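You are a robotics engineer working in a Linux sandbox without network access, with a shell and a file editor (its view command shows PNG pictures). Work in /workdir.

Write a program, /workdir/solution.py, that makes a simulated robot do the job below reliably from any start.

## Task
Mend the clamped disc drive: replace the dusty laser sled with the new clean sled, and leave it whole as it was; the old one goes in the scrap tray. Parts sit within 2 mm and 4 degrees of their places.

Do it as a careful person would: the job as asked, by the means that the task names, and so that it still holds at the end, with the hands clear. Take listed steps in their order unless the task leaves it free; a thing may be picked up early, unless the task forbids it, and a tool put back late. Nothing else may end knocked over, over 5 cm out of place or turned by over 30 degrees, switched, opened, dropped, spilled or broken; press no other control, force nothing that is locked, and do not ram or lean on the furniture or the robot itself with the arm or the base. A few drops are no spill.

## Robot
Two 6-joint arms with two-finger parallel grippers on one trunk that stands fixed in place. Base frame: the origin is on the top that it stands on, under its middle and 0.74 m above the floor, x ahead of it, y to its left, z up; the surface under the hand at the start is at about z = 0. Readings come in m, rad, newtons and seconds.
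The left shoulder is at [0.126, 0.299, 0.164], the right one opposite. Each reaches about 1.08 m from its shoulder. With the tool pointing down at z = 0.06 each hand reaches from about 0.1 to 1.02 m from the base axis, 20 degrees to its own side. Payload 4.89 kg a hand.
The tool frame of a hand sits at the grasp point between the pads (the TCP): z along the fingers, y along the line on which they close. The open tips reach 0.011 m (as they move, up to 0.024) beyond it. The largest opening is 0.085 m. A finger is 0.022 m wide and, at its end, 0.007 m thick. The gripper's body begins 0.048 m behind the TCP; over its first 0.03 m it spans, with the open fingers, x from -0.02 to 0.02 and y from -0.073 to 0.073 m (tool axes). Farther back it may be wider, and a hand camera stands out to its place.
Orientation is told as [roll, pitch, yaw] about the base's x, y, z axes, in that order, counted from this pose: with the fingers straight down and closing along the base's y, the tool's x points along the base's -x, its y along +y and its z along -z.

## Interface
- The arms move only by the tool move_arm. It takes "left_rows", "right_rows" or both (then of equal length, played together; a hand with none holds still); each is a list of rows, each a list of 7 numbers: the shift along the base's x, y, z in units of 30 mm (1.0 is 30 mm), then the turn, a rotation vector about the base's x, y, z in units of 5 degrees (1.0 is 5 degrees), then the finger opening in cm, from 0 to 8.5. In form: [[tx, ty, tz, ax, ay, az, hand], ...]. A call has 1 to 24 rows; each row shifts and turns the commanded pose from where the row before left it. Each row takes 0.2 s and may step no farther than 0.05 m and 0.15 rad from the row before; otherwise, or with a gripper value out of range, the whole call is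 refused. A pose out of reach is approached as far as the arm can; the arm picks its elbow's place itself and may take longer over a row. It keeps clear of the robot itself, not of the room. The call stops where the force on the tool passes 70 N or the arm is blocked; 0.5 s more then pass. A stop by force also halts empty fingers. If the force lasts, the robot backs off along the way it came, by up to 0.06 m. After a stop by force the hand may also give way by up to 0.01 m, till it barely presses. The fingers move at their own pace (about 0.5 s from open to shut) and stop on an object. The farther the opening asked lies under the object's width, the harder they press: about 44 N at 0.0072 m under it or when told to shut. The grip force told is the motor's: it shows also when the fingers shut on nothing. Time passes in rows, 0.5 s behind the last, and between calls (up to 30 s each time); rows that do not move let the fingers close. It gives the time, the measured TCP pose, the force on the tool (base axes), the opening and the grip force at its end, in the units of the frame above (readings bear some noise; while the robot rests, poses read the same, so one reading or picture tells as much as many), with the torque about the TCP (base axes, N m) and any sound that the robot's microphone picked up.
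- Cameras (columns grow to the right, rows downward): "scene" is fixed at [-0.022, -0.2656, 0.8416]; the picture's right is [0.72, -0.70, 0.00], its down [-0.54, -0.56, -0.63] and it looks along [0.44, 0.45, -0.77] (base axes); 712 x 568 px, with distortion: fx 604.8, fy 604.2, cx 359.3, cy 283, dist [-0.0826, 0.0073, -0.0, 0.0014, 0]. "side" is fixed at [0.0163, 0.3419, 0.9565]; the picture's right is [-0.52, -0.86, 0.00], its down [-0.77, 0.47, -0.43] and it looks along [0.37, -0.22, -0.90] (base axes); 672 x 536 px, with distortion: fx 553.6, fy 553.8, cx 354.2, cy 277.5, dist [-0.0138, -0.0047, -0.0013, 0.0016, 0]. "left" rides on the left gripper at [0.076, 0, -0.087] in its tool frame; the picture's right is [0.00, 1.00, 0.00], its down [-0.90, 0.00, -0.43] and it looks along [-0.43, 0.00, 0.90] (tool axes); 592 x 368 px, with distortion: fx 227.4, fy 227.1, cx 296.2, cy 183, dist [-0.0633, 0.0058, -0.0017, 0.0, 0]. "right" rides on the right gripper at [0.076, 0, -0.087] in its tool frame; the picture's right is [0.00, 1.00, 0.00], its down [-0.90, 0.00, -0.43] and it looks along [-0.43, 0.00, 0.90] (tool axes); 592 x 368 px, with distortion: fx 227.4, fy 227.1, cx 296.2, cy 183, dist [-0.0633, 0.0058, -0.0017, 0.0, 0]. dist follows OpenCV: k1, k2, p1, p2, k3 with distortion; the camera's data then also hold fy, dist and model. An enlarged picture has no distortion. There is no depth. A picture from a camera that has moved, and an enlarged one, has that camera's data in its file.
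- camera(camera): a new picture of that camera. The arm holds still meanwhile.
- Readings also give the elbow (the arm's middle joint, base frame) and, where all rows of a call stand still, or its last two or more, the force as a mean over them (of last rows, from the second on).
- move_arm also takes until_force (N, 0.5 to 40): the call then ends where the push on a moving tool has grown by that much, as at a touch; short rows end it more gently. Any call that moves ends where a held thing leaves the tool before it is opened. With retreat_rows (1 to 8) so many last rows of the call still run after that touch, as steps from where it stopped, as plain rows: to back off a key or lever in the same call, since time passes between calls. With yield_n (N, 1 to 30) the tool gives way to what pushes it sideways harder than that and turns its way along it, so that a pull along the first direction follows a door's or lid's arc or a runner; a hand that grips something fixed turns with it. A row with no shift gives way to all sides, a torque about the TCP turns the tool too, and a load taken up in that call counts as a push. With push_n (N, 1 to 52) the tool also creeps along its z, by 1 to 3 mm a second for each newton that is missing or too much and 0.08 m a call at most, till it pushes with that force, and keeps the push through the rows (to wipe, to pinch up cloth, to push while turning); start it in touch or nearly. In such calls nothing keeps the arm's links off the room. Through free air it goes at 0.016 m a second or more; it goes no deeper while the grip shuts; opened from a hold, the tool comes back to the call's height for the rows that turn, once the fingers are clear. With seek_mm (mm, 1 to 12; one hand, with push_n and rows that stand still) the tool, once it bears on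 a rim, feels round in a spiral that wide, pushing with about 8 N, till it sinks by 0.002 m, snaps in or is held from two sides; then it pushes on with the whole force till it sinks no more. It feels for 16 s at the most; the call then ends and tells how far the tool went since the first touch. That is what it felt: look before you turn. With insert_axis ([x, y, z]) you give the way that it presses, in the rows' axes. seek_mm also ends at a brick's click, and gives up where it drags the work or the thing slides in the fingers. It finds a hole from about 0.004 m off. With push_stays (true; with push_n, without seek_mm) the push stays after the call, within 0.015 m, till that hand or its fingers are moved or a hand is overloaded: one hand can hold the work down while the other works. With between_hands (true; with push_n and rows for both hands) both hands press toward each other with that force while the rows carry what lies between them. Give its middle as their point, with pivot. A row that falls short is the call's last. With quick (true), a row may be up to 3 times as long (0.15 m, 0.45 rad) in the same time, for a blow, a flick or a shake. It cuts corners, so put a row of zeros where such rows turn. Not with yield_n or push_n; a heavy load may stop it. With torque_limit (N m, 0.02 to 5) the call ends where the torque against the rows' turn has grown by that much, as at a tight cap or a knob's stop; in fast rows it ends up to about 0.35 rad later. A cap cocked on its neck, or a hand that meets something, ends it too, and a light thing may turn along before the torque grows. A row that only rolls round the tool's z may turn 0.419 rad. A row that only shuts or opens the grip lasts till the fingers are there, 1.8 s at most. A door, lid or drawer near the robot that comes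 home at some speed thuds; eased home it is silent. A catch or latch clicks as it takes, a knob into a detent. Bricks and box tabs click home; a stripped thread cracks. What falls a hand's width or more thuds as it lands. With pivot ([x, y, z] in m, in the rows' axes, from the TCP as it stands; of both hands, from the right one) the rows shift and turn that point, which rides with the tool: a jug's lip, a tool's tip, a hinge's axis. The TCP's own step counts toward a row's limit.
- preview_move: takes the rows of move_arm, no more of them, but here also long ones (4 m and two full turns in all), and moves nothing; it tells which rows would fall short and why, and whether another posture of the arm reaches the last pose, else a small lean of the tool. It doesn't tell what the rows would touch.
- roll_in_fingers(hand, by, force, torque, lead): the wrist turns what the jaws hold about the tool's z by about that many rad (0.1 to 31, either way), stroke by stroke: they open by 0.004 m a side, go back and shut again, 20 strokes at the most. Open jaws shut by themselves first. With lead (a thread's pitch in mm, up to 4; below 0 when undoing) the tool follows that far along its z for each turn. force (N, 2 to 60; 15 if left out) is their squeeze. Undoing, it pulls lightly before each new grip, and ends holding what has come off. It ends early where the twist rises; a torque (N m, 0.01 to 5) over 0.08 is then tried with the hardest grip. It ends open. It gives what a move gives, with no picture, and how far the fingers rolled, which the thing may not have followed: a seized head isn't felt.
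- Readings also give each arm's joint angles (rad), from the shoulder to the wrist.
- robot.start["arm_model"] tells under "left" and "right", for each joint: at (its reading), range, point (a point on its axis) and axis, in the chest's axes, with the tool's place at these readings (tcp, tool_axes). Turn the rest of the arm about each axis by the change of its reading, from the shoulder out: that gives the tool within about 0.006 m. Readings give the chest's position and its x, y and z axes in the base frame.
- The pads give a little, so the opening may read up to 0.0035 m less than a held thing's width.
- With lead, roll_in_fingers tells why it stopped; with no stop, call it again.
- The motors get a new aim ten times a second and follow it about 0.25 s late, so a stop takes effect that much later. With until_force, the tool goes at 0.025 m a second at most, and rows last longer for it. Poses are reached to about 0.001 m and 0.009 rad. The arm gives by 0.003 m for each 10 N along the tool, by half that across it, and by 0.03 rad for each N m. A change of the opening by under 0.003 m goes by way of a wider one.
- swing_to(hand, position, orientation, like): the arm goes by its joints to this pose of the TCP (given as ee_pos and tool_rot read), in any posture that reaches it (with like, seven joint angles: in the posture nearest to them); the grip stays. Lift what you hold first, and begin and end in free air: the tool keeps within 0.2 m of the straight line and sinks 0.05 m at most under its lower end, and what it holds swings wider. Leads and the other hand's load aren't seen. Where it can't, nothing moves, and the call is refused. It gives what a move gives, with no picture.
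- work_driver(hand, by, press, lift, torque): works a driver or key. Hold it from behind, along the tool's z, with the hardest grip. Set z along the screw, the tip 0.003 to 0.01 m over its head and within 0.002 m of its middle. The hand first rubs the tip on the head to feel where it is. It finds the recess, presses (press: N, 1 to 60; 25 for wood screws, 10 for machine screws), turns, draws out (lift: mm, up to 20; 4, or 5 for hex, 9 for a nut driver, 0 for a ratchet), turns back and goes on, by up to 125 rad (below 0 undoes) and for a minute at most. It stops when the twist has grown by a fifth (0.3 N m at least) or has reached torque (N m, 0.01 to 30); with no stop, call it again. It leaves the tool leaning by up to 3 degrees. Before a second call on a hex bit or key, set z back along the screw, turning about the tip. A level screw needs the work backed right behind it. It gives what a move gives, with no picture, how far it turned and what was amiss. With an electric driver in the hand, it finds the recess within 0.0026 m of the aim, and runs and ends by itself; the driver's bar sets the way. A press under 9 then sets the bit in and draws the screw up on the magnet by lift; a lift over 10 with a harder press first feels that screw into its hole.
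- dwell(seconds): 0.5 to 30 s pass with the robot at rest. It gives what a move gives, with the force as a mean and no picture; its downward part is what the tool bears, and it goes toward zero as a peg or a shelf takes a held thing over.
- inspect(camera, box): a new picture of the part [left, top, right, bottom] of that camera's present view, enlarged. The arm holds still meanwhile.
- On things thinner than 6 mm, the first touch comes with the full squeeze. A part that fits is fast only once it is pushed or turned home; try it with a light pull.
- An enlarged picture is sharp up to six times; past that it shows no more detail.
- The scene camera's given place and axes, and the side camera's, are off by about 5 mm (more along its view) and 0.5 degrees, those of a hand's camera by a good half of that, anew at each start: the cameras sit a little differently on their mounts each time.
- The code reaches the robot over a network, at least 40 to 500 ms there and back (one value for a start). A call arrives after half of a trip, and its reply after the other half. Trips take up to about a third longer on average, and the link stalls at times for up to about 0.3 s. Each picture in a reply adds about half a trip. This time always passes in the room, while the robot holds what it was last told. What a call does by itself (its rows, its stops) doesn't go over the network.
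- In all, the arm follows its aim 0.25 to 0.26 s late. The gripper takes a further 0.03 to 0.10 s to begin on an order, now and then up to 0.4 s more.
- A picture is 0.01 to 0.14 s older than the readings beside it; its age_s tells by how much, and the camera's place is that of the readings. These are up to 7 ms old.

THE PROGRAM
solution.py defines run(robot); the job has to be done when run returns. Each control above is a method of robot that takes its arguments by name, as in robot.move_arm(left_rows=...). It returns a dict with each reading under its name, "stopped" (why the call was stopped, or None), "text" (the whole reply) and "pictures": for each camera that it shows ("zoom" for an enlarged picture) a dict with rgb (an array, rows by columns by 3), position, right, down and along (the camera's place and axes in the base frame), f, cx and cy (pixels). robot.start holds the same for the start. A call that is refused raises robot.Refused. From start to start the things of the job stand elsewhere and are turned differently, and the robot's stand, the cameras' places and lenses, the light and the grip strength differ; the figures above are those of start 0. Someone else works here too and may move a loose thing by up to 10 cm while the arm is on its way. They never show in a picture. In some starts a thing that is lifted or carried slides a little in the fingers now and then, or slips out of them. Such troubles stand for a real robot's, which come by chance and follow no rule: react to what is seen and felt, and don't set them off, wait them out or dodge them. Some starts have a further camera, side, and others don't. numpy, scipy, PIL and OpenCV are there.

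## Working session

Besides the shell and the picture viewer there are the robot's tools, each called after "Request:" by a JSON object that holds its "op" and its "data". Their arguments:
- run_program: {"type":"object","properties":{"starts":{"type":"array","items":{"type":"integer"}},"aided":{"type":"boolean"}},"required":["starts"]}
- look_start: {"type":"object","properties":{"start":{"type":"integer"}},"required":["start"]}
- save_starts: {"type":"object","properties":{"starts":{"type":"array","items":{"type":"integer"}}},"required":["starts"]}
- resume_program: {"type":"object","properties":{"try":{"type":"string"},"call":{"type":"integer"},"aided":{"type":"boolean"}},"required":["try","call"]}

Start 0 reads:
time_s: 0.0
left_ee_pos: [0.4647, 0.4895, 0.3]
left_tool_rot: [0.0, 0.0, 0.0]
left_ft_force: [0.2, 0.1, 0.4]
left_moment: [-0.03, 0.04, 0.01]
left_finger_gap: 0.0854
left_gripper_force: 0.1
left_joint angles: [-0.503, -0.243, 0.0, 1.902, 1.66, 1.571, -0.503]
left_elbow: [-0.0284, 0.3651, 0.5792]
right_ee_pos: [0.3872, 0.0324, 0.3158]
right_tool_rot: [0.0, 0.0, 0.0]
right_ft_force: [0.5, 0.3, 0.7]
right_moment: [0.02, -0.02, -0.02]
right_finger_gap: 0.0852
right_gripper_force: 0.0
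right_joint angles: [0.702, 0.12, 0.0, 1.524, 1.644, 1.571, 0.702]
right_elbow: [0.0934, -0.3808, 0.586]
chest position: [0.0001, -0.0001, 0.1641]
chest axes: [[1.0, 0.0, 0.0], [0.0, 1.0, 0.0], [0.0, 0.0, 1.0]]
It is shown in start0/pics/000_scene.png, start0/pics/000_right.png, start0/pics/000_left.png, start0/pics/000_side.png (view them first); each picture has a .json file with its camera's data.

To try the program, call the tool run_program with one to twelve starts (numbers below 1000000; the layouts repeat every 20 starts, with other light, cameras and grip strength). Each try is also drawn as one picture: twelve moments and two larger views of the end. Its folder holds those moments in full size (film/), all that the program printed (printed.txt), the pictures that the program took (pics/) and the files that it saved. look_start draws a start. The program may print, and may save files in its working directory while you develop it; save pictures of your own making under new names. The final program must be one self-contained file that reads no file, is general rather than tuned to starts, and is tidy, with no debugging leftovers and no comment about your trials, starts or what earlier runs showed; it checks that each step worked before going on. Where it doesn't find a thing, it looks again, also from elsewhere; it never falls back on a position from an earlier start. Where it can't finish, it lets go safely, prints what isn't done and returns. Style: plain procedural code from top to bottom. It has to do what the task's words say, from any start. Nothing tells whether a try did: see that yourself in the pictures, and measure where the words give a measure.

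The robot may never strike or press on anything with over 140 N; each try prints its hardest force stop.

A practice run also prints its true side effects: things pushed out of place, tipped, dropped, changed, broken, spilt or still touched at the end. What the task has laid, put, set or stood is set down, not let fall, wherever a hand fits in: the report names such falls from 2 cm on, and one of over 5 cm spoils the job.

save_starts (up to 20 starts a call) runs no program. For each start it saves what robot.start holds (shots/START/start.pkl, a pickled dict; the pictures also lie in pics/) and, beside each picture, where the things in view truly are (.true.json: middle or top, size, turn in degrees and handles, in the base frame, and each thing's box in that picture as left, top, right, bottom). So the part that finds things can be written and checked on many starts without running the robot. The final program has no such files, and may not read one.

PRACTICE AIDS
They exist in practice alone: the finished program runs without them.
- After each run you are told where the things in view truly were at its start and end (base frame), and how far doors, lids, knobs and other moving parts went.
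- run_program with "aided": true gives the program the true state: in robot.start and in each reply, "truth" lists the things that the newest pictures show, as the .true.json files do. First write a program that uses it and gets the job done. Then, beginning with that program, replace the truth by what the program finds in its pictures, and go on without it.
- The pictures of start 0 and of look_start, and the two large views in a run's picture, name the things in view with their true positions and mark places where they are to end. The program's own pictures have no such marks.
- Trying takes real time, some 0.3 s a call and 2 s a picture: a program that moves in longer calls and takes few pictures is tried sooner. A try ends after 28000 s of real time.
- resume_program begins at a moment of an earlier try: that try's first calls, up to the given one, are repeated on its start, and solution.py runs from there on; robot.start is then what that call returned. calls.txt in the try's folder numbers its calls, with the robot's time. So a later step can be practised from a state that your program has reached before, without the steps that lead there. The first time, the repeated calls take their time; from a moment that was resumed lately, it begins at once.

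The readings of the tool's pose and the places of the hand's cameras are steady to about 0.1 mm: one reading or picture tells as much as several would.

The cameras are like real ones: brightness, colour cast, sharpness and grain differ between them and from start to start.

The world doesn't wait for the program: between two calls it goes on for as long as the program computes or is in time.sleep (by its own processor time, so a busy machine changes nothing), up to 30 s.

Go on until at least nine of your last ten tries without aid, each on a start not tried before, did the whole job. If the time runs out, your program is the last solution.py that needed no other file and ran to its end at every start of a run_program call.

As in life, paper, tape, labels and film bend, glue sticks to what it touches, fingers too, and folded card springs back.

```bash
cd /workdir; ls -laR . | head -50; cat start0/pics/*.json; nproc; free -g
```

```text
.:
total 16
drwxr-xr-x  4 agent agent 4096 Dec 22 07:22 .
drwxr-xr-x 22 root  root  4096 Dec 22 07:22 ..
drwxr-xr-x  2 agent agent 4096 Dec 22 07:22 pics
drwxr-xr-x  3 agent agent 4096 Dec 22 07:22 start0

./pics:
total 8
drwxr-xr-x 2 agent agent 4096 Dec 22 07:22 .
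drwxr-xr-x 4 agent agent 4096 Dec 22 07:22 ..

./start0:
total 12
drwxr-xr-x 3 agent agent 4096 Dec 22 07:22 .
drwxr-xr-x 4 agent agent 4096 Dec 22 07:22 ..
drwxr-xr-x 2 agent agent 4096 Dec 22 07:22 pics

./start0/pics:
total 1432
drwxr-xr-x 2 agent agent   4096 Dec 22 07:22 .
drwxr-xr-x 3 agent agent   4096 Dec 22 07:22 ..
-rw-r--r-- 1 agent agent    267 Jan  1  1970 000_left.json
-rw-r--r-- 1 agent agent 254961 Jan  1  1970 000_left.png
-rw-r--r-- 1 agent agent    267 Jan  1  1970 000_right.json
-rw-r--r-- 1 agent agent 250222 Jan  1  1970 000_right.png
-rw-r--r-- 1 agent agent    273 Jan  1  1970 000_scene.json
-rw-r--r-- 1 agent agent 491512 Jan  1  1970 000_scene.png
-rw-r--r-- 1 agent agent    278 Jan  1  1970 000_side.json
-rw-r--r-- 1 agent agent 435113 Jan  1  1970 000_side.png
{"position": [0.3886, 0.49, 0.3856], "right": [0.0007, 1.0, 0.0007], "down": [0.903, -0.0009, 0.4296], "along": [0.4296, 0.0003, -0.903], "f": 227.4, "cx": 296.2, "cy": 183.0, "fy": 227.1, "dist": [-0.0633, 0.0058, -0.0017, 0.0, 0], "model": "radial", "age_s": 0.018}{"position": [0.3108, 0.0328, 0.4023], "right": [0.0012, 1.0, 0.0012], "down": [0.9028, -0.0015, 0.43], "along": [0.43, 0.0006, -0.9028], "f": 227.4, "cx": 296.2, "cy": 183.0, "fy": 227.1, "dist": [-0.0633, 0.0058, -0.0017, 0.0, 0], "model": "radial", "age_s": 0.032}{"position": [-0.022, -0.2656, 0.8416], "right": [0.7181, -0.696, 0.0], "down": [-0.539, -0.5562, -0.6326], "along": [0.4402, 0.4542, -0.7745], "f": 604.8, "cx": 359.3, "cy": 283.0, "fy": 604.2, "dist": [-0.0826, 0.0073, -0.0, 0.0014, 0], "model": "radial", "age_s": 0.045}{"position": [0.0163, 0.3419, 0.9565], "right": [-0.5166, -0.8562, 0.0], "down": [-0.7712, 0.4653, -0.4345], "along": [0.372, -0.2245, -0.9007], "f": 553.6, "cx": 354.2, "cy": 277.5, "fy": 553.8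, "dist": [-0.0138, -0.0047, -0.0013, 0.0016, 0], "model": "radial", "age_s": 0.043}2
               total        used        free      shared  buff/cache   available
Mem:               3           0           3           0           0           3
Swap:              0           0           0
```

View /workdir/start0/pics/000_scene.png

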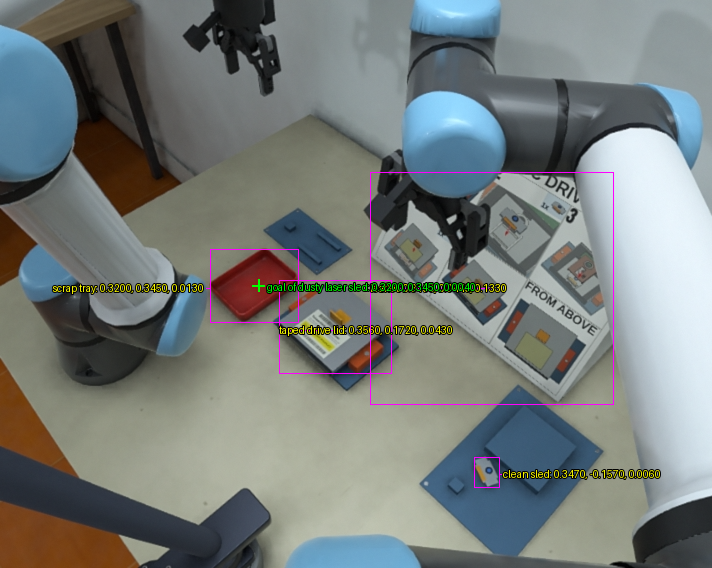

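View /workdir/start0/pics/000_right.png

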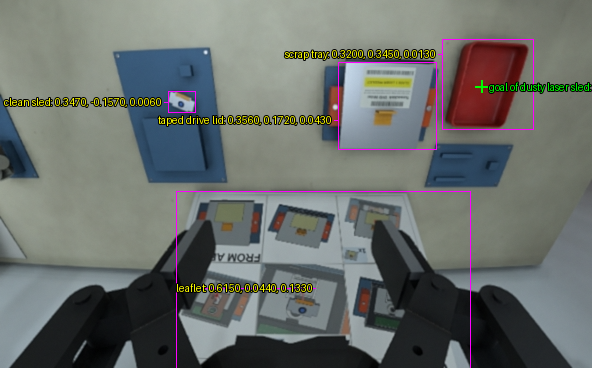

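View /workdir/start0/pics/000_left.png

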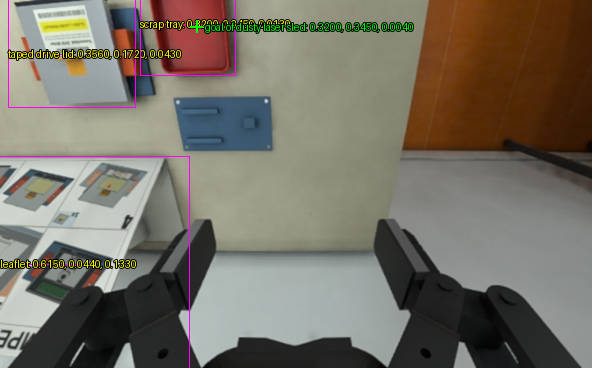

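View /workdir/start0/pics/000_side.png

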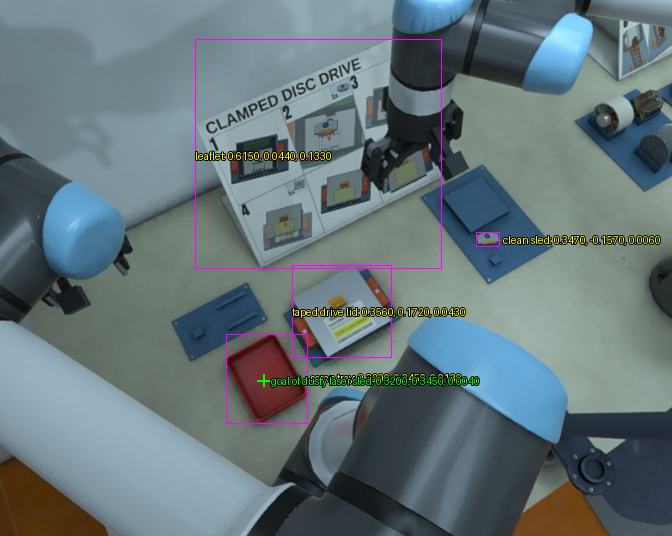

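Request:
{"op": "save_starts", "data": {"starts": [0,1,2,3,4,5,6,7,8,9,10,11,12,13,14,15,16,17,18,19]}}

```text
shots/0: start.pkl, pics/000_scene.true.json, pics/000_right.true.json, pics/000_left.true.json, pics/000_side.true.json
shots/1: start.pkl, pics/000_scene.true.json, pics/000_right.true.json, pics/000_left.true.json, pics/000_side.true.json
shots/2: start.pkl, pics/000_scene.true.json, pics/000_right.true.json, pics/000_left.true.json, pics/000_side.true.json
shots/3: start.pkl, pics/000_scene.true.json, pics/000_right.true.json, pics/000_left.true.json, pics/000_side.true.json
shots/4: start.pkl, pics/000_scene.true.json, pics/000_right.true.json, pics/000_left.true.json, pics/000_side.true.json
shots/5: start.pkl, pics/000_scene.true.json, pics/000_right.true.json, pics/000_left.true.json, pics/000_side.true.json
shots/6: start.pkl, pics/000_scene.true.json, pics/000_right.true.json, pics/000_left.true.json, pics/000_side.true.json
shots/7: start.pkl, pics/000_scene.true.json, pics/000_right.true.json, pics/000_left.true.json, pics/000_side.true.json
shots/8: start.pkl, pics/000_scene.true.json, pics/000_right.true.json, pics/000_left.true.json, pics/000_side.true.json
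shots/9: start.pkl, pics/000_scene.true.json, pics/000_right.true.json, pics/000_left.true.json, pics/000_side.true.json
shots/10: start.pkl, pics/000_scene.true.json, pics/000_right.true.json, pics/000_left.true.json, pics/000_side.true.json
shots/11: start.pkl, pics/000_scene.true.json, pics/000_right.true.json, pics/000_left.true.json, pics/000_side.true.json
shots/12: start.pkl, pics/000_scene.true.json, pics/000_right.true.json, pics/000_left.true.json, pics/000_side.true.json
shots/13: start.pkl, pics/000_scene.true.json, pics/000_right.true.json, pics/000_left.true.json, pics/000_side.true.json
shots/14: start.pkl, pics/000_scene.true.json, pics/000_right.true.json, pics/000_left.true.json, pics/000_side.true.json
shots/15: start.pkl, pics/000_scene.true.json, pics/000_right.true.json, pics/000_left.true.json, pics/000_side.true.json
shots/16: start.pkl, pics/000_scene.true.json, pics/000_right.true.json, pics/000_left.true.json, pics/000_side.true.json
shots/17: start.pkl, pics/000_scene.true.json, pics/000_right.true.json, pics/000_left.true.json, pics/000_side.true.json
shots/18: start.pkl, pics/000_scene.true.json, pics/000_right.true.json, pics/000_left.true.json, pics/000_side.true.json
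shots/19: start.pkl, pics/000_scene.true.json, pics/000_right.true.json, pics/000_left.true.json, pics/000_side.true.json
```

```bash
cd /workdir; ls shots shots/0 shots/0/pics; cat shots/0/pics/*.true.json; python -c "
import pickle
d=pickle.load(open('shots/0/start.pkl','rb'))
for k,v in d.items():
    if k=='pictures':
        for c,p in v.items(): print(c,{a:(b if a!='rgb' else b.shape) for a,b in p.items()})
    else: print(k,v)
"; python -c "import cv2,scipy,numpy,sys;print(cv2.__version__,scipy.__version__,numpy.__version__,sys.version)"
```

```text
shots:
0
1
10
11
12
13
14
15
16
17
18
19
2
3
4
5
6
7
8
9

shots/0:
pics
start.pkl

shots/0/pics:
000_left.json
000_left.png
000_left.true.json
000_right.json
000_right.png
000_right.true.json
000_scene.json
000_scene.png
000_scene.true.json
000_side.json
000_side.png
000_side.true.json
{"time_s": 0.0, "things": [{"name": "clean sled", "centre": [0.347, -0.157, 0.006], "size": [0.042, 0.024, 0.006], "yaw": -115.0, "tilt": 0, "foot_top_z": [0.003, 0.009]}, {"name": "taped drive lid", "centre": [0.356, 0.172, 0.043], "size": [0.132, 0.13, 0.023], "yaw": -90.0, "tilt": 0, "foot_top_z": [0.031, 0.054], "box": [8, -4, 135, 107]}, {"name": "drv scrap", "top": [0.32, 0.345, 0.004], "size": [0.094, 0.124], "yaw": -90.0}, {"name": "leaflet", "centre": [0.615, 0.044, 0.133], "size": [0.42, 0.193, 0.265], "yaw": -91.0, "tilt": 0, "foot_top_z": [0.0, 0.265], "box": [-14, 156, 189, 372]}, {"name": "scrap tray", "centre": [0.32, 0.345, 0.013], "size": [0.1, 0.13, 0.025], "yaw": -90.0, "tilt": 0, "foot_top_z": [0.0, 0.025], "box": [140, -26, 235, 75]}]}{"time_s": 0.0, "things": [{"name": "clean sled", "centre": [0.347, -0.157, 0.006], "size": [0.042, 0.024, 0.006], "yaw": -115.0, "tilt": 0, "foot_top_z": [0.003, 0.009], "box": [168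, 91, 195, 112]}, {"name": "taped drive lid", "centre": [0.356, 0.172, 0.043], "size": [0.132, 0.13, 0.023], "yaw": -90.0, "tilt": 0, "foot_top_z": [0.031, 0.054], "box": [338, 62, 436, 149]}, {"name": "drv scrap", "top": [0.32, 0.345, 0.004], "size": [0.094, 0.124], "yaw": -90.0}, {"name": "leaflet", "centre": [0.615, 0.044, 0.133], "size": [0.42, 0.193, 0.265], "yaw": -91.0, "tilt": 0, "foot_top_z": [0.0, 0.265], "box": [176, 191, 470, 385]}, {"name": "scrap tray", "centre": [0.32, 0.345, 0.013], "size": [0.1, 0.13, 0.025], "yaw": -90.0, "tilt": 0, "foot_top_z": [0.0, 0.025], "box": [442, 39, 533, 129]}]}{"time_s": 0.0, "things": [{"name": "clean sled", "centre": [0.347, -0.157, 0.006], "size": [0.042, 0.024, 0.006], "yaw": -115.0, "tilt": 0, "foot_top_z": [0.003, 0.009], "box": [474, 457, 499, 487]}, {"name": "taped drive lid", "centre": [0.356, 0.172, 0.043], "size": [0.132, 0.13, 0.023], "yaw": -90.0, "tilt": 0, "foot_top_z": [0.031, 0.054], "box": [279, 280, 391, 373]}, {"name": "drv scrap", "top": [0.32, 0.345, 0.004], "size": [0.094, 0.124], "yaw": -90.0}, {"name": "leaflet", "centre": [0.615, 0.044, 0.133], "size": [0.42, 0.193, 0.265], "yaw": -91.0, "tilt": 0, "foot_top_z": [0.0, 0.265], "box": [370, 172, 613, 404]}, {"name": "scrap tray", "centre": [0.32, 0.345, 0.013], "size": [0.1, 0.13, 0.025], "yaw": -90.0, "tilt": 0, "foot_top_z": [0.0, 0.025], "box": [210, 249, 298, 322]}]}{"time_s": 0.0, "things": [{"name": "clean sled", "centre": [0.347, -0.157, 0.006], "size": [0.042, 0.024, 0.006], "yaw": -115.0, "tilt": 0, "foot_top_z": [0.003, 0.009], "box": [476, 232, 499, 246]}, {"name": "taped drive lid", "centre": [0.356, 0.172, 0.043], "size": [0.132, 0.13, 0.023], "yaw": -90.0, "tilt": 0, "foot_top_z": [0.031, 0.054], "box": [292, 265, 391, 357]}, {"name": "drv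 scrap", "top": [0.32, 0.345, 0.004], "size": [0.094, 0.124], "yaw": -90.0}, {"name": "leaflet", "centre": [0.615, 0.044, 0.133], "size": [0.42, 0.193, 0.265], "yaw": -91.0, "tilt": 0, "foot_top_z": [0.0, 0.265], "box": [195, 39, 441, 268]}, {"name": "scrap tray", "centre": [0.32, 0.345, 0.013], "size": [0.1, 0.13, 0.025], "yaw": -90.0, "tilt": 0, "foot_top_z": [0.0, 0.025], "box": [226, 334, 307, 423]}]}stopped None
text time_s: 0.0
left_ee_pos: [0.4647, 0.4895, 0.3]
left_tool_rot: [0.0, 0.0, 0.0]
left_ft_force: [0.2, 0.1, 0.4]
left_moment: [-0.03, 0.04, 0.01]
left_finger_gap: 0.0854
left_gripper_force: 0.1
left_joint angles: [-0.503, -0.243, 0.0, 1.902, 1.66, 1.571, -0.503]
left_elbow: [-0.0284, 0.3651, 0.5792]
right_ee_pos: [0.3872, 0.0324, 0.3158]
right_tool_rot: [0.0, 0.0, 0.0]
right_ft_force: [0.5, 0.3, 0.7]
right_moment: [0.02, -0.02, -0.02]
right_finger_gap: 0.0852
right_gripper_force: 0.0
right_joint angles: [0.702, 0.12, 0.0, 1.524, 1.644, 1.571, 0.702]
right_elbow: [0.0934, -0.3808, 0.586]
chest position: [0.0001, -0.0001, 0.1641]
chest axes: [[1.0, 0.0, 0.0], [0.0, 1.0, 0.0], [0.0, 0.0, 1.0]]
time_s 0.0
left_ee_pos [0.4647, 0.4895, 0.3]
left_tool_rot [0.0, 0.0, 0.0]
left_ft_force [0.2, 0.1, 0.4]
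left_moment [-0.03, 0.04, 0.01]
left_finger_gap 0.0854
left_gripper_force 0.1
left_joint angles [-0.503, -0.243, 0.0, 1.902, 1.66, 1.571, -0.503]
left_elbow [-0.0284, 0.3651, 0.5792]
right_ee_pos [0.3872, 0.0324, 0.3158]
right_tool_rot [0.0, 0.0, 0.0]
right_ft_force [0.5, 0.3, 0.7]
right_moment [0.02, -0.02, -0.02]
right_finger_gap 0.0852
right_gripper_force 0.0
right_joint angles [0.702, 0.12, 0.0, 1.524, 1.644, 1.571, 0.702]
right_elbow [0.0934, -0.3808, 0.586]
chest position [0.0001, -0.0001, 0.1641]
chest axes [[1.0, 0.0, 0.0], [0.0, 1.0, 0.0], [0.0, 0.0, 1.0]]
scene {'position': array([-0.022 , -0.2656,  0.8416]), 'right': array([ 0.7181, -0.696 ,  0.    ]), 'down': array([-0.539 , -0.5562, -0.6326]), 'along': array([ 0.4402,  0.4542, -0.7745]), 'f': 604.8, 'cx': 359.3, 'cy': 283.0, 'fy': 604.2, 'dist': array([-0.0826,  0.0073, -0.    ,  0.0014,  0.    ]), 'model': 'radial', 'age_s': 0.045, 'rgb': (568, 712, 3)}
right {'position': array([0.3108, 0.0328, 0.4023]), 'right': array([0.0012, 1.    , 0.0012]), 'down': array([ 0.9028, -0.0015,  0.43  ]), 'along': array([ 4.300e-01,  6.000e-04, -9.028e-01]), 'f': 227.4, 'cx': 296.2, 'cy': 183.0, 'fy': 227.1, 'dist': array([-0.0633,  0.0058, -0.0017,  0.    ,  0.    ]), 'model': 'radial', 'age_s': 0.032, 'rgb': (368, 592, 3)}
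left {'position': array([0.3886, 0.49  , 0.3856]), 'right': array([7.e-04, 1.e+00, 7.e-04]), 'down': array([ 9.030e-01, -9.000e-04,  4.296e-01]), 'along': array([ 4.296e-01,  3.000e-04, -9.030e-01]), 'f': 227.4, 'cx': 296.2, 'cy': 183.0, 'fy': 227.1, 'dist': array([-0.0633,  0.0058, -0.0017,  0.    ,  0.    ]), 'model': 'radial', 'age_s': 0.018, 'rgb': (368, 592, 3)}
side {'position': array([0.0163, 0.3419, 0.9565]), 'right': array([-0.5166, -0.8562,  0.    ]), 'down': array([-0.7712,  0.4653, -0.4345]), 'along': array([ 0.372 , -0.2245, -0.9007]), 'f': 553.6, 'cx': 354.2, 'cy': 277.5, 'fy': 553.8, 'dist': array([-0.0138, -0.0047, -0.0013,  0.0016,  0.    ]), 'model': 'radial', 'age_s': 0.043, 'rgb': (536, 672, 3)}
arm_model {'left': {'at': [-0.50231, -0.24295, 0.0, 1.90189, 1.65894, 1.5708, -0.50231], 'range': [[-2.96706, 2.96706], [-1.65806, 1.95477], [0.0, 0.0], [0.03491, 2.86234], [-1.15192, 4.76475], [-2.96706, 2.96706], [-3.05433, 3.05433]], 'point': [[0.06, 0.42, 0.0], [0.1264, 0.299, 0.0], [0.1264, 0.299, 0.0], [-0.0263, 0.3646, 0.4126], [0.316, 0.5526, 0.378], [0.3771, 0.4413, 0.378], [0.4648, 0.4894, 0.278]], 'axis': [[0.0, 0.0, -1.0], [-0.4814, 0.8765, 0.0], [0.0, 0.0, 0.0], [-0.4814, 0.8765, 0.0], [0.4814, -0.8765, 0.0], [0.8765, 0.4814, 0.0], [0.0, 0.0001, 1.0]], 'slides': [False, False, False, False, False, False, False], 'tcp': [0.4648, 0.4894, 0.136], 'tool_axes': [[-1.0, 0.0, 0.0], [0.0, 1.0, -0.0001], [0.0, -0.0001, -1.0]]}, 'right': {'at': [0.70215, 0.1199, 0.0, 1.5228, 1.6434, 1.57062, 0.70232], 'range': [[-2.96706, 2.96706], [-1.65806, 1.95477], [0.0, 0.0], [0.03491, 2.86234], [-1.15192, 4.76475], [-2.96706, 2.96706], [-3.05433, 3.05433]], 'point': [[0.06, -0.42, 0.0], [-0.0291, -0.3146, 0.0], [-0.0291, -0.3146, 0.0], [0.0943, -0.3818, 0.422], [0.3928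, -0.1293, 0.3938], [0.3108, -0.0323, 0.3938], [0.3871, 0.0323, 0.2938]], 'axis': [[0.0, 0.0, 1.0], [-0.6459, 0.7634, 0.0], [0.0, 0.0, 0.0], [-0.6459, 0.7634, 0.0], [0.6459, -0.7634, 0.0], [-0.7634, -0.6459, -0.0006], [0.0004, 0.0005, -1.0]], 'slides': [False, False, False, False, False, False, False], 'tcp': [0.3872, 0.0324, 0.1518], 'tool_axes': [[-1.0, 0.0001, -0.0004], [0.0001, 1.0, 0.0005], [0.0004, 0.0005, -1.0]]}}
4.12.0 1.16.1 2.3.5 3.13.15 (main, Aug  5 2026, 12:25:43) [GCC 15.3.0]
```

```bash
cd /workdir; mkdir -p dev; cat > dev/ov.py <<'E'
import json,pickle,numpy as np,cv2,glob
ims=[];ims2=[]
for s in range(20):
    d=pickle.load(open(f'shots/{s}/start.pkl','rb'))
    th={}
    for f in glob.glob(f'shots/{s}/pics/*.true.json'):
        for t in json.load(open(f))['things']: th[t['name']]=t
    print(s,list(d['pictures']),d['left_ee_pos'],d['right_ee_pos'],d['chest position'], d['left_tool_rot'],d['right_tool_rot'])
    for n,t in th.items():
        if n!='drv scrap': print('    ',n,t.get('centre'),t['size'],t['yaw'])
    im=d['pictures']['scene']['rgb'][:,:,::-1]
    im=cv2.resize(im,(640,510)).copy(); cv2.putText(im,str(s),(5,30),0,1,(0,0,255),2); ims.append(im)
for k in range(4):
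    a=ims[k*6:k*6+6]
    while len(a)<6:a.append(a[0]*0)
    cv2.imwrite(f'dev/ov{k}.png',np.vstack([np.hstack(a[:3]),np.hstack(a[3:])]))
E
python dev/ov.py
```

```text
0 ['scene', 'right', 'left', 'side'] [0.4647, 0.4895, 0.3] [0.3872, 0.0324, 0.3158] [0.0001, -0.0001, 0.1641] [0.0, 0.0, 0.0] [0.0, 0.0, 0.0]
     clean sled [0.347, -0.157, 0.006] [0.042, 0.024, 0.006] -115.0
     taped drive lid [0.356, 0.172, 0.043] [0.132, 0.13, 0.023] -90.0
     leaflet [0.615, 0.044, 0.133] [0.42, 0.193, 0.265] -91.0
     scrap tray [0.32, 0.345, 0.013] [0.1, 0.13, 0.025] -90.0
1 ['scene', 'right', 'left', 'side'] [0.4493, 0.5899, 0.2661] [0.4717, 0.0512, 0.2834] [0.0, -0.0, 0.1639] [0.0, 0.0, 0.0] [0.0, 0.0, 0.0]
     clean sled [0.301, -0.122, 0.006] [0.042, 0.024, 0.006] -91.0
     taped drive lid [0.356, 0.222, 0.043] [0.132, 0.13, 0.023] -90.0
     leaflet [0.616, 0.116, 0.133] [0.42, 0.193, 0.265] -87.0
     scrap tray [0.32, 0.395, 0.013] [0.1, 0.13, 0.025] -90.0
2 ['scene', 'right', 'left', 'side'] [0.4437, 0.4994, 0.3437] [0.5613, 0.0031, 0.3066] [-0.0001, -0.0001, 0.1642] [0.0, 0.0, 0.0] [0.0, -0.002, 0.0]
     clean sled [0.337, -0.106, 0.006] [0.042, 0.024, 0.006] -92.0
     taped drive lid [0.356, 0.222, 0.043] [0.132, 0.13, 0.023] -90.0
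     leaflet [0.624, 0.122, 0.133] [0.42, 0.193, 0.265] -91.0
     scrap tray [0.32, 0.395, 0.013] [0.1, 0.13, 0.025] -90.0
3 ['scene', 'right', 'left', 'side'] [0.4518, 0.6569, 0.3358] [0.3832, 0.0626, 0.3532] [0.0, -0.0002, 0.164] [0.0, 0.0, 0.0] [0.0, 0.0, 0.0]
     clean sled [0.337, -0.107, 0.006] [0.042, 0.024, 0.006] -107.0
     taped drive lid [0.356, 0.222, 0.043] [0.132, 0.13, 0.023] -90.0
     leaflet [0.622, 0.128, 0.133] [0.42, 0.193, 0.265] -92.0
     scrap tray [0.32, 0.395, 0.013] [0.1, 0.13, 0.025] -90.0
4 ['scene', 'right', 'left', 'side'] [0.5298, 0.5587, 0.2574] [0.5531, 0.0943, 0.2495] [0.0, 0.0001, 0.1643] [0.0, 0.0, 0.0] [0.002, -0.002, -0.002]
     clean sled [0.299, -0.097, 0.016] [0.042, 0.024, 0.006] -92.0
     taped drive lid [0.356, 0.222, 0.043] [0.132, 0.13, 0.023] -90.0
     leaflet [0.624, 0.127, 0.133] [0.42, 0.193, 0.265] -91.0
     scrap tray [0.32, 0.395, 0.013] [0.1, 0.13, 0.025] -90.0
5 ['scene', 'right', 'left', 'side'] [0.5281, 0.5956, 0.3261] [0.4694, 0.0697, 0.2732] [0.0001, -0.0, 0.1642] [0.0, 0.0, 0.0] [0.0, 0.0, 0.0]
     clean sled [0.316, -0.042, 0.006] [0.042, 0.024, 0.006] -71.0
     taped drive lid [0.356, 0.322, 0.043] [0.132, 0.13, 0.023] -90.0
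     leaflet [0.625, 0.215, 0.133] [0.42, 0.193, 0.265] -90.0
     scrap tray [0.32, 0.495, 0.013] [0.1, 0.13, 0.025] -90.0
6 ['scene', 'right', 'left', 'side'] [0.4828, 0.5154, 0.3139] [0.4715, 0.0547, 0.2598] [-0.0002, 0.0, 0.1639] [0.0, 0.0, 0.0] [0.0, 0.0, 0.0]
     clean sled [0.3, -0.09, 0.016] [0.042, 0.024, 0.006] -90.0
     taped drive lid [0.356, 0.222, 0.043] [0.132, 0.13, 0.023] -90.0
     leaflet [0.61, 0.103, 0.133] [0.42, 0.193, 0.265] -88.0
     scrap tray [0.32, 0.395, 0.013] [0.1, 0.13, 0.025] -90.0
7 ['scene', 'right', 'left', 'side'] [0.422, 0.4466, 0.333] [0.4737, 0.0308, 0.3044] [0.0001, -0.0001, 0.1638] [0.0, 0.0, -0.002] [0.0, 0.0, 0.0]
     clean sled [0.318, -0.136, 0.006] [0.042, 0.024, 0.006] -115.0
     taped drive lid [0.356, 0.222, 0.043] [0.132, 0.13, 0.023] -90.0
     leaflet [0.605, 0.122, 0.133] [0.42, 0.193, 0.265] -84.0
     scrap tray [0.32, 0.395, 0.013] [0.1, 0.13, 0.025] -90.0
8 ['scene', 'right', 'left', 'side'] [0.1602, 0.8006, 0.2808] [0.3884, 0.0175, 0.3321] [0.0, -0.0002, 0.164] [0.0, 0.0, 0.0] [0.0, -0.002, 0.0]
     clean sled [0.25, 0.06, 0.016] [0.042, 0.024, 0.006] -90.0
     taped drive lid [0.306, 0.372, 0.043] [0.132, 0.13, 0.023] -90.0
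     leaflet [0.558, 0.246, 0.133] [0.42, 0.193, 0.265] -84.0
     scrap tray [0.303, 0.198, 0.013] [0.1, 0.13, 0.025] 67.0
9 ['scene', 'right', 'left', 'side'] [0.446, 0.4693, 0.2826] [0.4747, 0.0034, 0.2727] [0.0, -0.0001, 0.1641] [0.0, 0.0, 0.0] [0.0, 0.0, 0.0]
     clean sled [0.342, -0.141, 0.006] [0.042, 0.024, 0.006] -80.0
     taped drive lid [0.356, 0.222, 0.043] [0.132, 0.13, 0.023] -90.0
     leaflet [0.603, 0.057, 0.133] [0.42, 0.193, 0.265] -85.0
     scrap tray [0.32, 0.395, 0.013] [0.1, 0.13, 0.025] -90.0
10 ['scene', 'right', 'left', 'side'] [0.5768, 0.5257, 0.3467] [0.4726, 0.0423, 0.3067] [0.0001, -0.0, 0.164] [0.0, 0.0, 0.0] [0.0, 0.0, 0.0]
     clean sled [0.356, -0.18, 0.006] [0.042, 0.024, 0.006] -87.0
     taped drive lid [0.356, 0.172, 0.043] [0.132, 0.13, 0.023] -90.0
     leaflet [0.599, 0.042, 0.133] [0.42, 0.193, 0.265] -83.0
11 ['scene', 'right', 'left', 'side'] [0.4995, 0.5846, 0.2939] [0.4743, 0.02, 0.3243] [0.0001, 0.0001, 0.1641] [0.0, 0.0, 0.0] [0.0, 0.0, 0.0]
     clean sled [0.341, -0.119, 0.006] [0.042, 0.024, 0.006] -120.0
     taped drive lid [0.356, 0.222, 0.043] [0.132, 0.13, 0.023] -90.0
     leaflet [0.608, 0.024, 0.133] [0.42, 0.193, 0.265] -87.0
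     scrap tray [0.32, 0.395, 0.013] [0.1, 0.13, 0.025] -90.0
12 ['scene', 'right', 'left', 'side'] [0.4964, 0.5363, 0.3528] [0.4695, 0.0684, 0.2522] [-0.0001, 0.0001, 0.1638] [0.0, 0.0, 0.0] [0.0, 0.0, 0.0]
     clean sled [0.355, -0.096, 0.006] [0.042, 0.024, 0.006] -86.0
     taped drive lid [0.356, 0.222, 0.043] [0.132, 0.13, 0.023] -90.0
     leaflet [0.606, 0.103, 0.133] [0.42, 0.193, 0.265] -85.0
     scrap tray [0.32, 0.395, 0.013] [0.1, 0.13, 0.025] -90.0
13 ['scene', 'right', 'left', 'side'] [0.5168, 0.6087, 0.3346] [0.4671, 0.0843, 0.2913] [-0.0001, 0.0, 0.1641] [0.0, 0.0, 0.0] [0.0, 0.0, 0.0]
     clean sled [0.305, -0.141, 0.006] [0.042, 0.024, 0.006] -85.0
     taped drive lid [0.356, 0.222, 0.043] [0.132, 0.13, 0.023] -90.0
     leaflet [0.622, 0.112, 0.133] [0.42, 0.193, 0.265] -88.0
     scrap tray [0.32, 0.395, 0.013] [0.1, 0.13, 0.025] -90.0
14 ['scene', 'right', 'left', 'side'] [0.4464, 0.5721, 0.3097] [0.4728, 0.0413, 0.2847] [-0.0001, -0.0, 0.164] [0.0, 0.0, 0.0] [0.0, 0.0, 0.0]
     clean sled [0.339, -0.01, 0.006] [0.042, 0.024, 0.006] -84.0
     taped drive lid [0.356, 0.322, 0.043] [0.132, 0.13, 0.023] -90.0
     leaflet [0.59, 0.181, 0.133] [0.42, 0.193, 0.265] -81.0
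     scrap tray [0.32, 0.495, 0.013] [0.1, 0.13, 0.025] -90.0
15 ['scene', 'right', 'left', 'side'] [0.4132, 0.5077, 0.3006] [0.3869, 0.0347, 0.3572] [0.0001, -0.0002, 0.164] [0.0, 0.0, 0.0] [0.0, 0.0, 0.0]
     clean sled [0.348, -0.146, 0.006] [0.042, 0.024, 0.006] -104.0
     taped drive lid [0.356, 0.172, 0.043] [0.132, 0.13, 0.023] -90.0
     leaflet [0.596, 0.074, 0.133] [0.42, 0.193, 0.265] -82.0
     scrap tray [0.32, 0.345, 0.013] [0.1, 0.13, 0.025] -90.0
16 ['scene', 'right', 'left', 'side'] [0.455, 0.6498, 0.3436] [0.4714, 0.0557, 0.2861] [-0.0001, 0.0, 0.1641] [0.0, 0.0, 0.0] [0.0, 0.0, 0.0]
     clean sled [0.335, -0.031, 0.006] [0.042, 0.024, 0.006] -72.0
     taped drive lid [0.356, 0.322, 0.043] [0.132, 0.13, 0.023] -90.0
     leaflet [0.614, 0.22, 0.133] [0.42, 0.193, 0.265] -90.0
     scrap tray [0.32, 0.495, 0.013] [0.1, 0.13, 0.025] -90.0
17 ['scene', 'right', 'left', 'side'] [0.4492, 0.6087, 0.2786] [0.4675, 0.0825, 0.3443] [0.0, 0.0001, 0.164] [0.0, 0.0, 0.0] [0.0, 0.0, 0.0]
     clean sled [0.352, -0.108, 0.006] [0.042, 0.024, 0.006] -97.0
     taped drive lid [0.356, 0.222, 0.043] [0.132, 0.13, 0.023] -90.0
     leaflet [0.621, 0.066, 0.133] [0.42, 0.193, 0.265] -88.0
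     scrap tray [0.32, 0.395, 0.013] [0.1, 0.13, 0.025] -90.0
18 ['scene', 'right', 'left', 'side'] [0.4779, 0.5434, 0.2888] [0.3866, 0.036, 0.3522] [-0.0001, -0.0001, 0.164] [0.0, 0.0, 0.0] [0.0, 0.0, 0.0]
     clean sled [0.3, -0.09, 0.016] [0.042, 0.024, 0.006] -90.0
     taped drive lid [0.356, 0.222, 0.043] [0.132, 0.13, 0.023] -90.0
     scrap tray [0.32, 0.395, 0.013] [0.1, 0.13, 0.025] -90.0
     leaflet [0.623, 0.126, 0.133] [0.42, 0.193, 0.265] -89.0
19 ['scene', 'right', 'left', 'side'] [0.4414, 0.602, 0.2566] [0.4675, 0.0797, 0.27] [-0.0, -0.0001, 0.1641] [0.0, 0.0, 0.0] [0.0, 0.0, 0.0]
     clean sled [0.347, -0.075, 0.006] [0.042, 0.024, 0.006] -80.0
     taped drive lid [0.356, 0.272, 0.043] [0.132, 0.13, 0.023] -90.0
     leaflet [0.6, 0.169, 0.133] [0.42, 0.193, 0.265] -85.0
     scrap tray [0.32, 0.445, 0.013] [0.1, 0.13, 0.025] -90.0
```

View /workdir/dev/ov0.png

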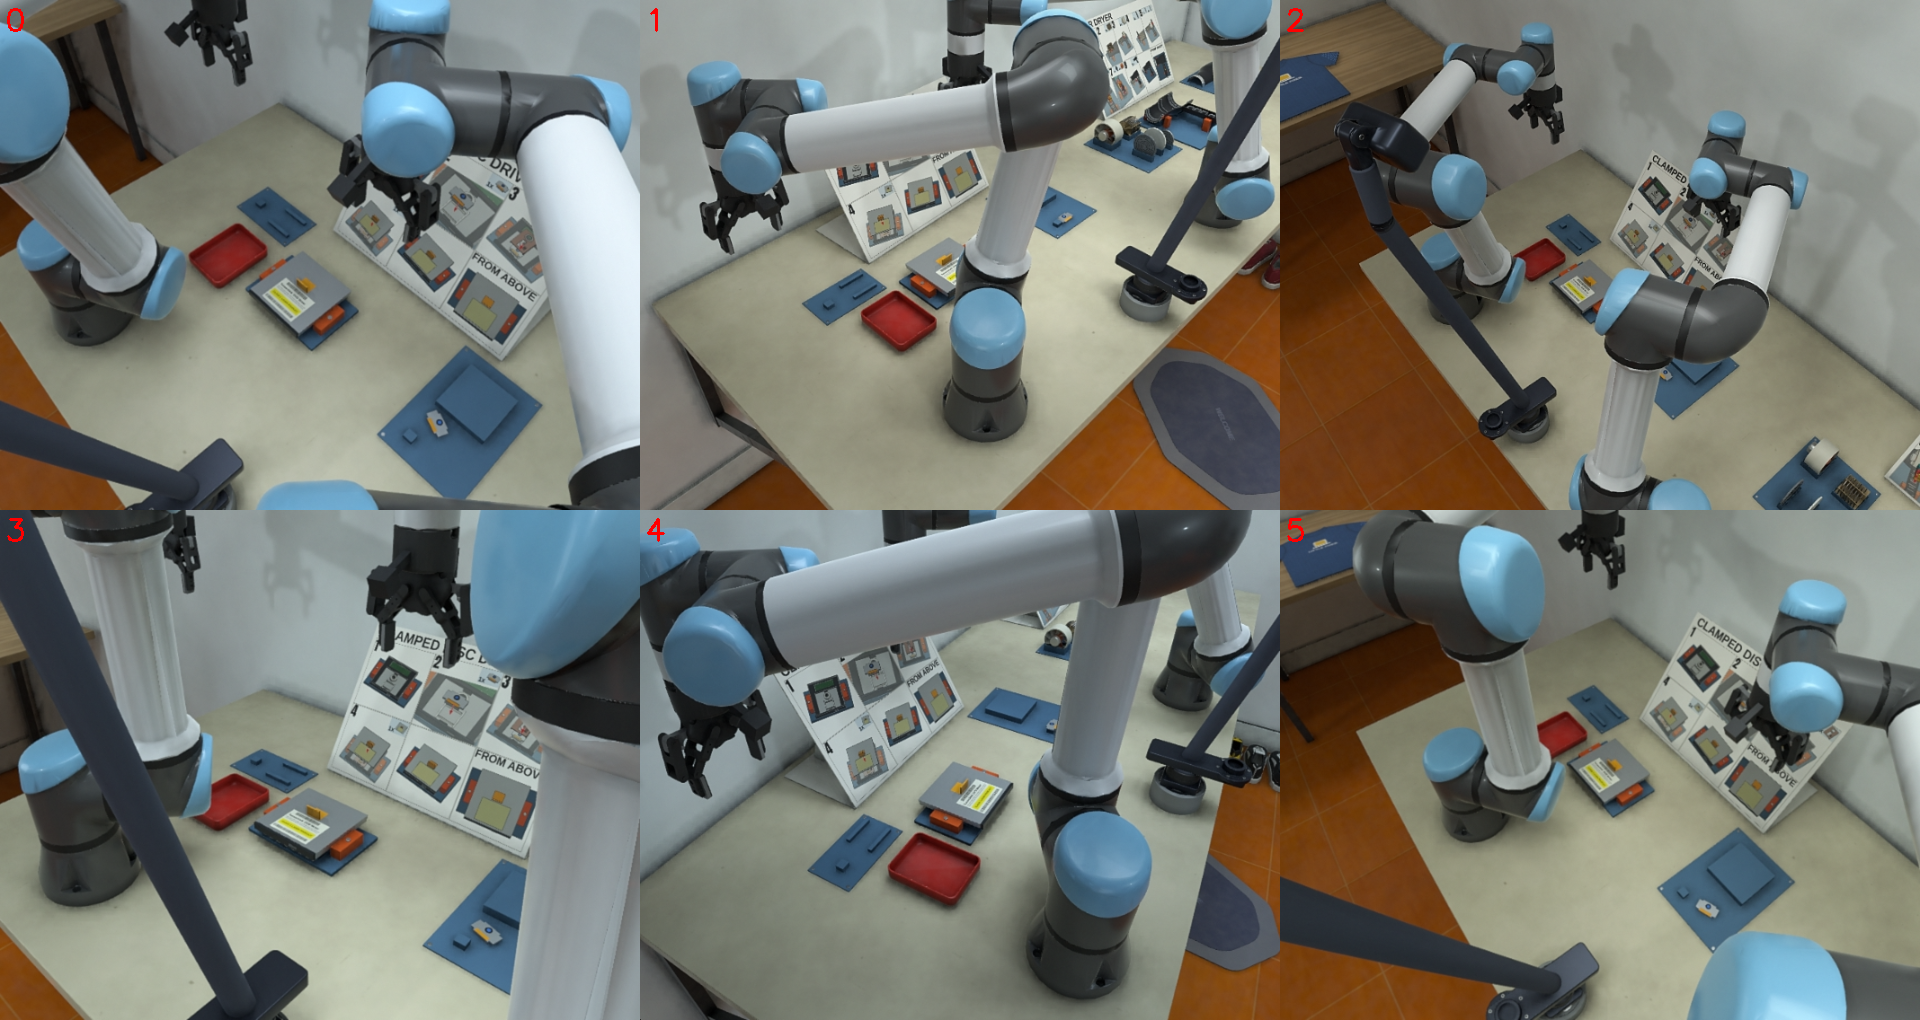

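```bash
cd /workdir; cat > dev/lib.py <<'E'
import numpy as np, cv2, pickle
from scipy.spatial.transform import Rotation as Rot
R0 = np.diag([-1.0, 1.0, -1.0])
S = {}
def ori(roll=0, pitch=0, yaw=0):
    return Rot.from_euler('xyz', [roll, pitch, yaw], degrees=True).as_matrix() @ R0
def init(robot):
    S['robot'] = robot; S['last'] = robot.start
    for h in ('left', 'right'):
        S[h] = dict(p=np.array(robot.start[h+'_ee_pos']), R=Rot.from_euler('xyz', robot.start[h+'_tool_rot']).as_matrix() @ R0, g=min(8.5, robot.start[h+'_finger_gap']*100))
def pose(h):
    r = S['last']
    return np.array(r[h+'_ee_pos']), Rot.from_euler('xyz', r[h+'_tool_rot']).as_matrix() @ R0
def show(h, tag=''):
    r = S['last']
    print(tag, h, 't', r['time_s'], 'p', r[h+'_ee_pos'], 'rot', np.round(np.degrees(r[h+'_tool_rot']), 1), 'F', r[h+'_ft_force'], 'M', r[h+'_moment'], 'gap', r[h+'_finger_gap'], 'gf', r[h+'_gripper_force'], 'stop', r['stopped'], [l for l in r['text'].split('\n') if 'sound' in l.lower() or 'heard' in l.lower()])
def go(h, p=None, R=None, g=None, step=0.04, rstep=0.13, still=0, **kw):
    c = S[h]
    p0, Rc = pose(h) if kw.pop('meas', True) else (c['p'], c['R'])
    p = p0 if p is None else np.array(p, float)
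    R = Rc if R is None else R
    if g is not None: c['g'] = g
    d = p - p0; rv = Rot.from_matrix(R @ Rc.T).as_rotvec()
    n = max(1, int(np.ceil(max(np.linalg.norm(d)/step, np.linalg.norm(rv)/rstep))))
    rows = [list(d/n/0.03) + list(np.degrees(rv)/n/5) + [c['g']]]*n + [[0]*6+[c['g']]]*still
    while rows:
        r = S['robot'].move_arm(**{h+'_rows': [[float(x) for x in q] for q in rows[:24]]}, **kw); rows = rows[24:]
        S['last'] = r
        if r['stopped']: break
    c['p'], c['R'] = p, R
    show(h)
    return r
def snap(h, name, box=None):
    r = S['robot'].camera(camera=h) if box is None else S['robot'].inspect(camera=h, box=[int(b) for b in box])
    pic = r['pictures'][h if box is None else 'zoom']
    cv2.imwrite(name+'.png', pic['rgb'][:, :, ::-1])
    pickle.dump(dict(pic=pic, truth=r.get('truth'), read={k: v for k, v in r.items() if k != 'pictures'}), open(name+'.pkl', 'wb'))
    return pic
E
cat > dev/e1.py <<'E'
def run(robot):
    init(robot)
    print(robot.start.get('truth'))
    # leaflet
    r = go('right', [0.42, 0.044, 0.25], ori(0, -25, 0))
    print(r['text']); print(r.keys(), r['pictures'].keys())
    go('right', [0.44, 0.044, 0.26], ori(0, -25, 0))
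    snap('right', 'leaf')
    snap('right', 'leafz', [100, 0, 490, 260])
    go('right', [0.33, 0.10, 0.25], ori(0, 0, 0))
    go('right', [0.37, 0.172, 0.13], ori(0, 0, 0))
    snap('right', 'drive')
    p = snap('right', 'drivez', [150, 0, 450, 230])
    print({k: v for k, v in p.items() if k != 'rgb'}, p['rgb'].shape)
    go('right', [0.36, -0.15, 0.13], ori(0, 0, 0))
    snap('right', 'mat')
    go('right', [0.36, -0.157, 0.07], ori(0, 0, 0))
    snap('right', 'sled')
    snap('right', 'sledz', [246, 100, 346, 200])
    go('left', [0.47, 0.37, 0.12], ori(0, 0, 0))
    snap('left', 'mat2')
E
cat dev/lib.py dev/e1.py > solution.py
```

```text
(no output)
```

Request:
{"op": "run_program", "data": {"starts": [0], "aided": true}}

```text
start 0: the program ran to its end; ended at 16 s after 15 calls; force stops 0; side effects: none; picture: runs/002_start0/film.png
truly, at the start (base frame, m): clean sled middle [0.347, -0.157, 0.006], turned -115.0 degrees; taped drive lid middle [0.356, 0.172, 0.043], turned -90.0 degrees; drv scrap top [0.32, 0.345, 0.004], turned -90.0 degrees; leaflet middle [0.615, 0.044, 0.133], turned -91.0 degrees; scrap tray middle [0.32, 0.345, 0.013], turned -90.0 degrees
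truly, at the end (base frame, m): clean sled middle [0.347, -0.157, 0.006], turned -115.0 degrees; taped drive lid middle [0.356, 0.172, 0.043], turned -90.0 degrees; drv scrap top [0.32, 0.345, 0.004], turned -90.0 degrees; scrap tray middle [0.32, 0.345, 0.013], turned -90.0 degrees; leaflet middle [0.615, 0.044, 0.133], turned -91.0 degrees; fan motor middle [0.44, -0.544, 0.041], turned -90.0 degrees; intake grille middle [0.325, -0.56, 0.041], turned -90.0 degrees
ize': [0.1, 0.13, 0.025], 'yaw': -90.0, 'tilt': 0, 'foot_top_z': [0.0, 0.025]}]
 right t 1.5 p [0.4193, 0.0438, 0.2503] rot [ -0.1 -24.7  -0.1] F [-0.2, -0.4, -0.3] M [-0.04, -0.03, -0.03] gap 0.0852 gf 0.2 stop None []
time_s: 1.5
left_ee_pos: [0.4647, 0.4895, 0.2999]
left_tool_rot: [0.0, 0.0, 0.0]
left_ft_force: [0.3, 0.1, -0.2]
left_moment: [-0.02, 0.0, 0.0]
left_finger_gap: 0.0854
left_gripper_force: 0.0
left_joint angles: [-0.503, -0.243, 0.0, 1.902, 1.658, 1.571, -0.503]
left_elbow: [-0.0284, 0.3651, 0.5792]
right_ee_pos: [0.4193, 0.0438, 0.2503]
right_tool_rot: [-0.002, -0.431, -0.002]
right_ft_force: [-0.2, -0.4, -0.3]
right_moment: [-0.04, -0.03, -0.03]
right_finger_gap: 0.0852
right_gripper_force: 0.2
right_joint angles: [0.808, 0.129, 0.0, 1.824, 2.258, 1.88, 0.761]
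right_elbow: [0.0942, -0.3765, 0.5856]
right joints allow a turn about the tool's z of: [2.269, -3.665]
chest position: [0.0001, -0.0001, 0.1641]
chest axes: [[1.0, 0.0, 0.0], [0.0, 1.0, 0.0], [0.0, 0.0, 1.0]]
dict_keys(['stopped', 'text', 'time_s', 'left_ee_pos', 'left_tool_rot', 'left_ft_force', 'left_moment', 'left_finger_gap', 'left_gripper_force', 'left_joint angles', 'left_elbow', 'right_ee_pos', 'right_tool_rot', 'right_ft_force', 'right_moment', 'right_finger_gap', 'right_gripper_force', 'right_joint angles', 'right_elbow', "right joints allow a turn about the tool's z of", 'chest position', 'chest axes', 'truth', 'pictures']) dict_keys([])
 right t 2.5 p [0.4397, 0.0439, 0.2597] rot [  0.3 -25.1  -0.2] F [0.4, -0.9, -0.2] M [-0.02, -0.01, 0.03] gap 0.0852 gf 0.1 stop None []
 right t 5.2 p [0.3309, 0.0999, 0.2487] rot [ 0.  -0.7  0.1] F [-0.1, -0.4, -0.3] M [0.0, 0.02, -0.02] gap 0.0852 gf 0.1 stop None []
 right t 6.8 p [0.3711, 0.172, 0.1311] rot [-0.1  0.3  0.1] F [0.2, 0.0, -0.3] M [-0.04, -0.01, -0.01] gap 0.0852 gf 0.0 stop None []
{'position': array([0.2952, 0.1715, 0.2184]), 'right': array([-0.0013,  1.    ,  0.0011]), 'down': array([9.047e-01, 7.000e-04, 4.261e-01]), 'along': array([ 0.4261,  0.0015, -0.9047]), 'f': 346.5, 'cx': 289.3, 'cy': 298.7, 'age_s': 0.026} (373, 592, 3)
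 right t 10.5 p [0.3572, -0.1515, 0.1304] rot [0.4 0.2 0.1] F [-0.1, -0.8, 0.1] M [0.0, -0.01, -0.02] gap 0.0852 gf 0.1 stop None []
 right t 12.3 p [0.3619, -0.1574, 0.0698] rot [-0.5  0.2  0.1] F [-0.7, 0.4, 0.0] M [0.01, 0.0, 0.03] gap 0.0852 gf 0.1 stop None []
 left t 15.4 p [0.4702, 0.3707, 0.1218] rot [0.1 0.1 0. ] F [0.8, 0.0, -0.4] M [0.01, 0.01, 0.01] gap 0.0854 gf 0.2 stop None []
```

```bash
cd /workdir; ls runs runs/*; cat runs/002_start0/calls.txt
```

```text
runs:
002_start0

runs/002_start0:
calls.txt
drive.pkl
drive.png
drivez.pkl
drivez.png
film
film.png
leaf.pkl
leaf.png
leafz.pkl
leafz.png
mat.pkl
mat.png
mat2.pkl
mat2.png
pics
printed.txt
sled.pkl
sled.png
sledz.pkl
sledz.png
solution.py
1 1.5 s move_arm
2 2.5 s move_arm
3 2.9 s camera
4 3.4 s inspect
5 5.2 s move_arm
6 6.8 s move_arm
7 7.2 s camera
8 7.7 s inspect
9 10.5 s move_arm
10 10.9 s camera
11 12.3 s move_arm
12 12.7 s camera
13 13.2 s inspect
14 15.4 s move_arm
15 15.7 s camera
```

View /workdir/runs/002_start0/leaf.png

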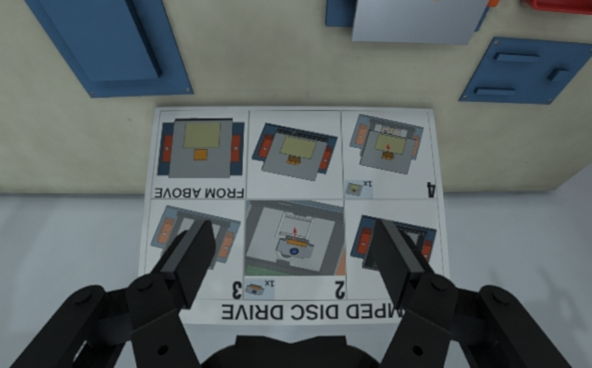

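View /workdir/runs/002_start0/leafz.png

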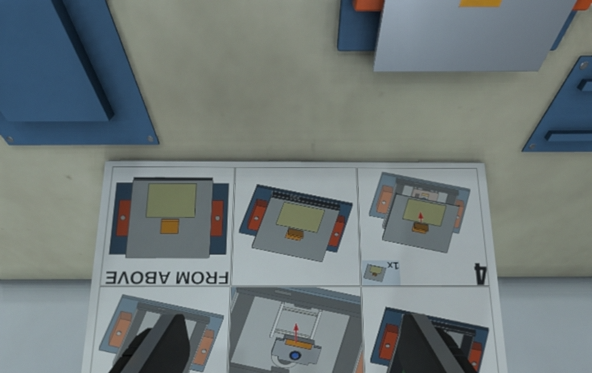

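```bash
cd /workdir; cat > dev/mont.py <<'E'
import sys,cv2,numpy as np
# mont.py out cols scale files...
out,cols,sc=sys.argv[1],int(sys.argv[2]),float(sys.argv[3])
ims=[]
for f in sys.argv[4:]:
    im=cv2.imread(f)
    if im is None: print('missing',f); continue
    im=cv2.resize(im,None,fx=sc,fy=sc,interpolation=cv2.INTER_CUBIC if sc>1 else cv2.INTER_AREA)
    cv2.putText(im,'/'.join(f.split('/')[-2:])[:-4],(4,14),0,0.45,(0,255,255),1); ims.append(im)
H=max(i.shape[0] for i in ims);W=max(i.shape[1] for i in ims)
rows=(len(ims)+cols-1)//cols
M=np.zeros((rows*H,cols*W,3),np.uint8)
for k,i in enumerate(ims): M[k//cols*H:k//cols*H+i.shape[0],k%cols*W:k%cols*W+i.shape[1]]=i
cv2.imwrite(out,M)
E
cd runs/002_start0; python ../../dev/mont.py /tmp/m.png 3 1 drive.png drivez.png mat.png sled.png sledz.png mat2.png
```

```text
(no output)
```

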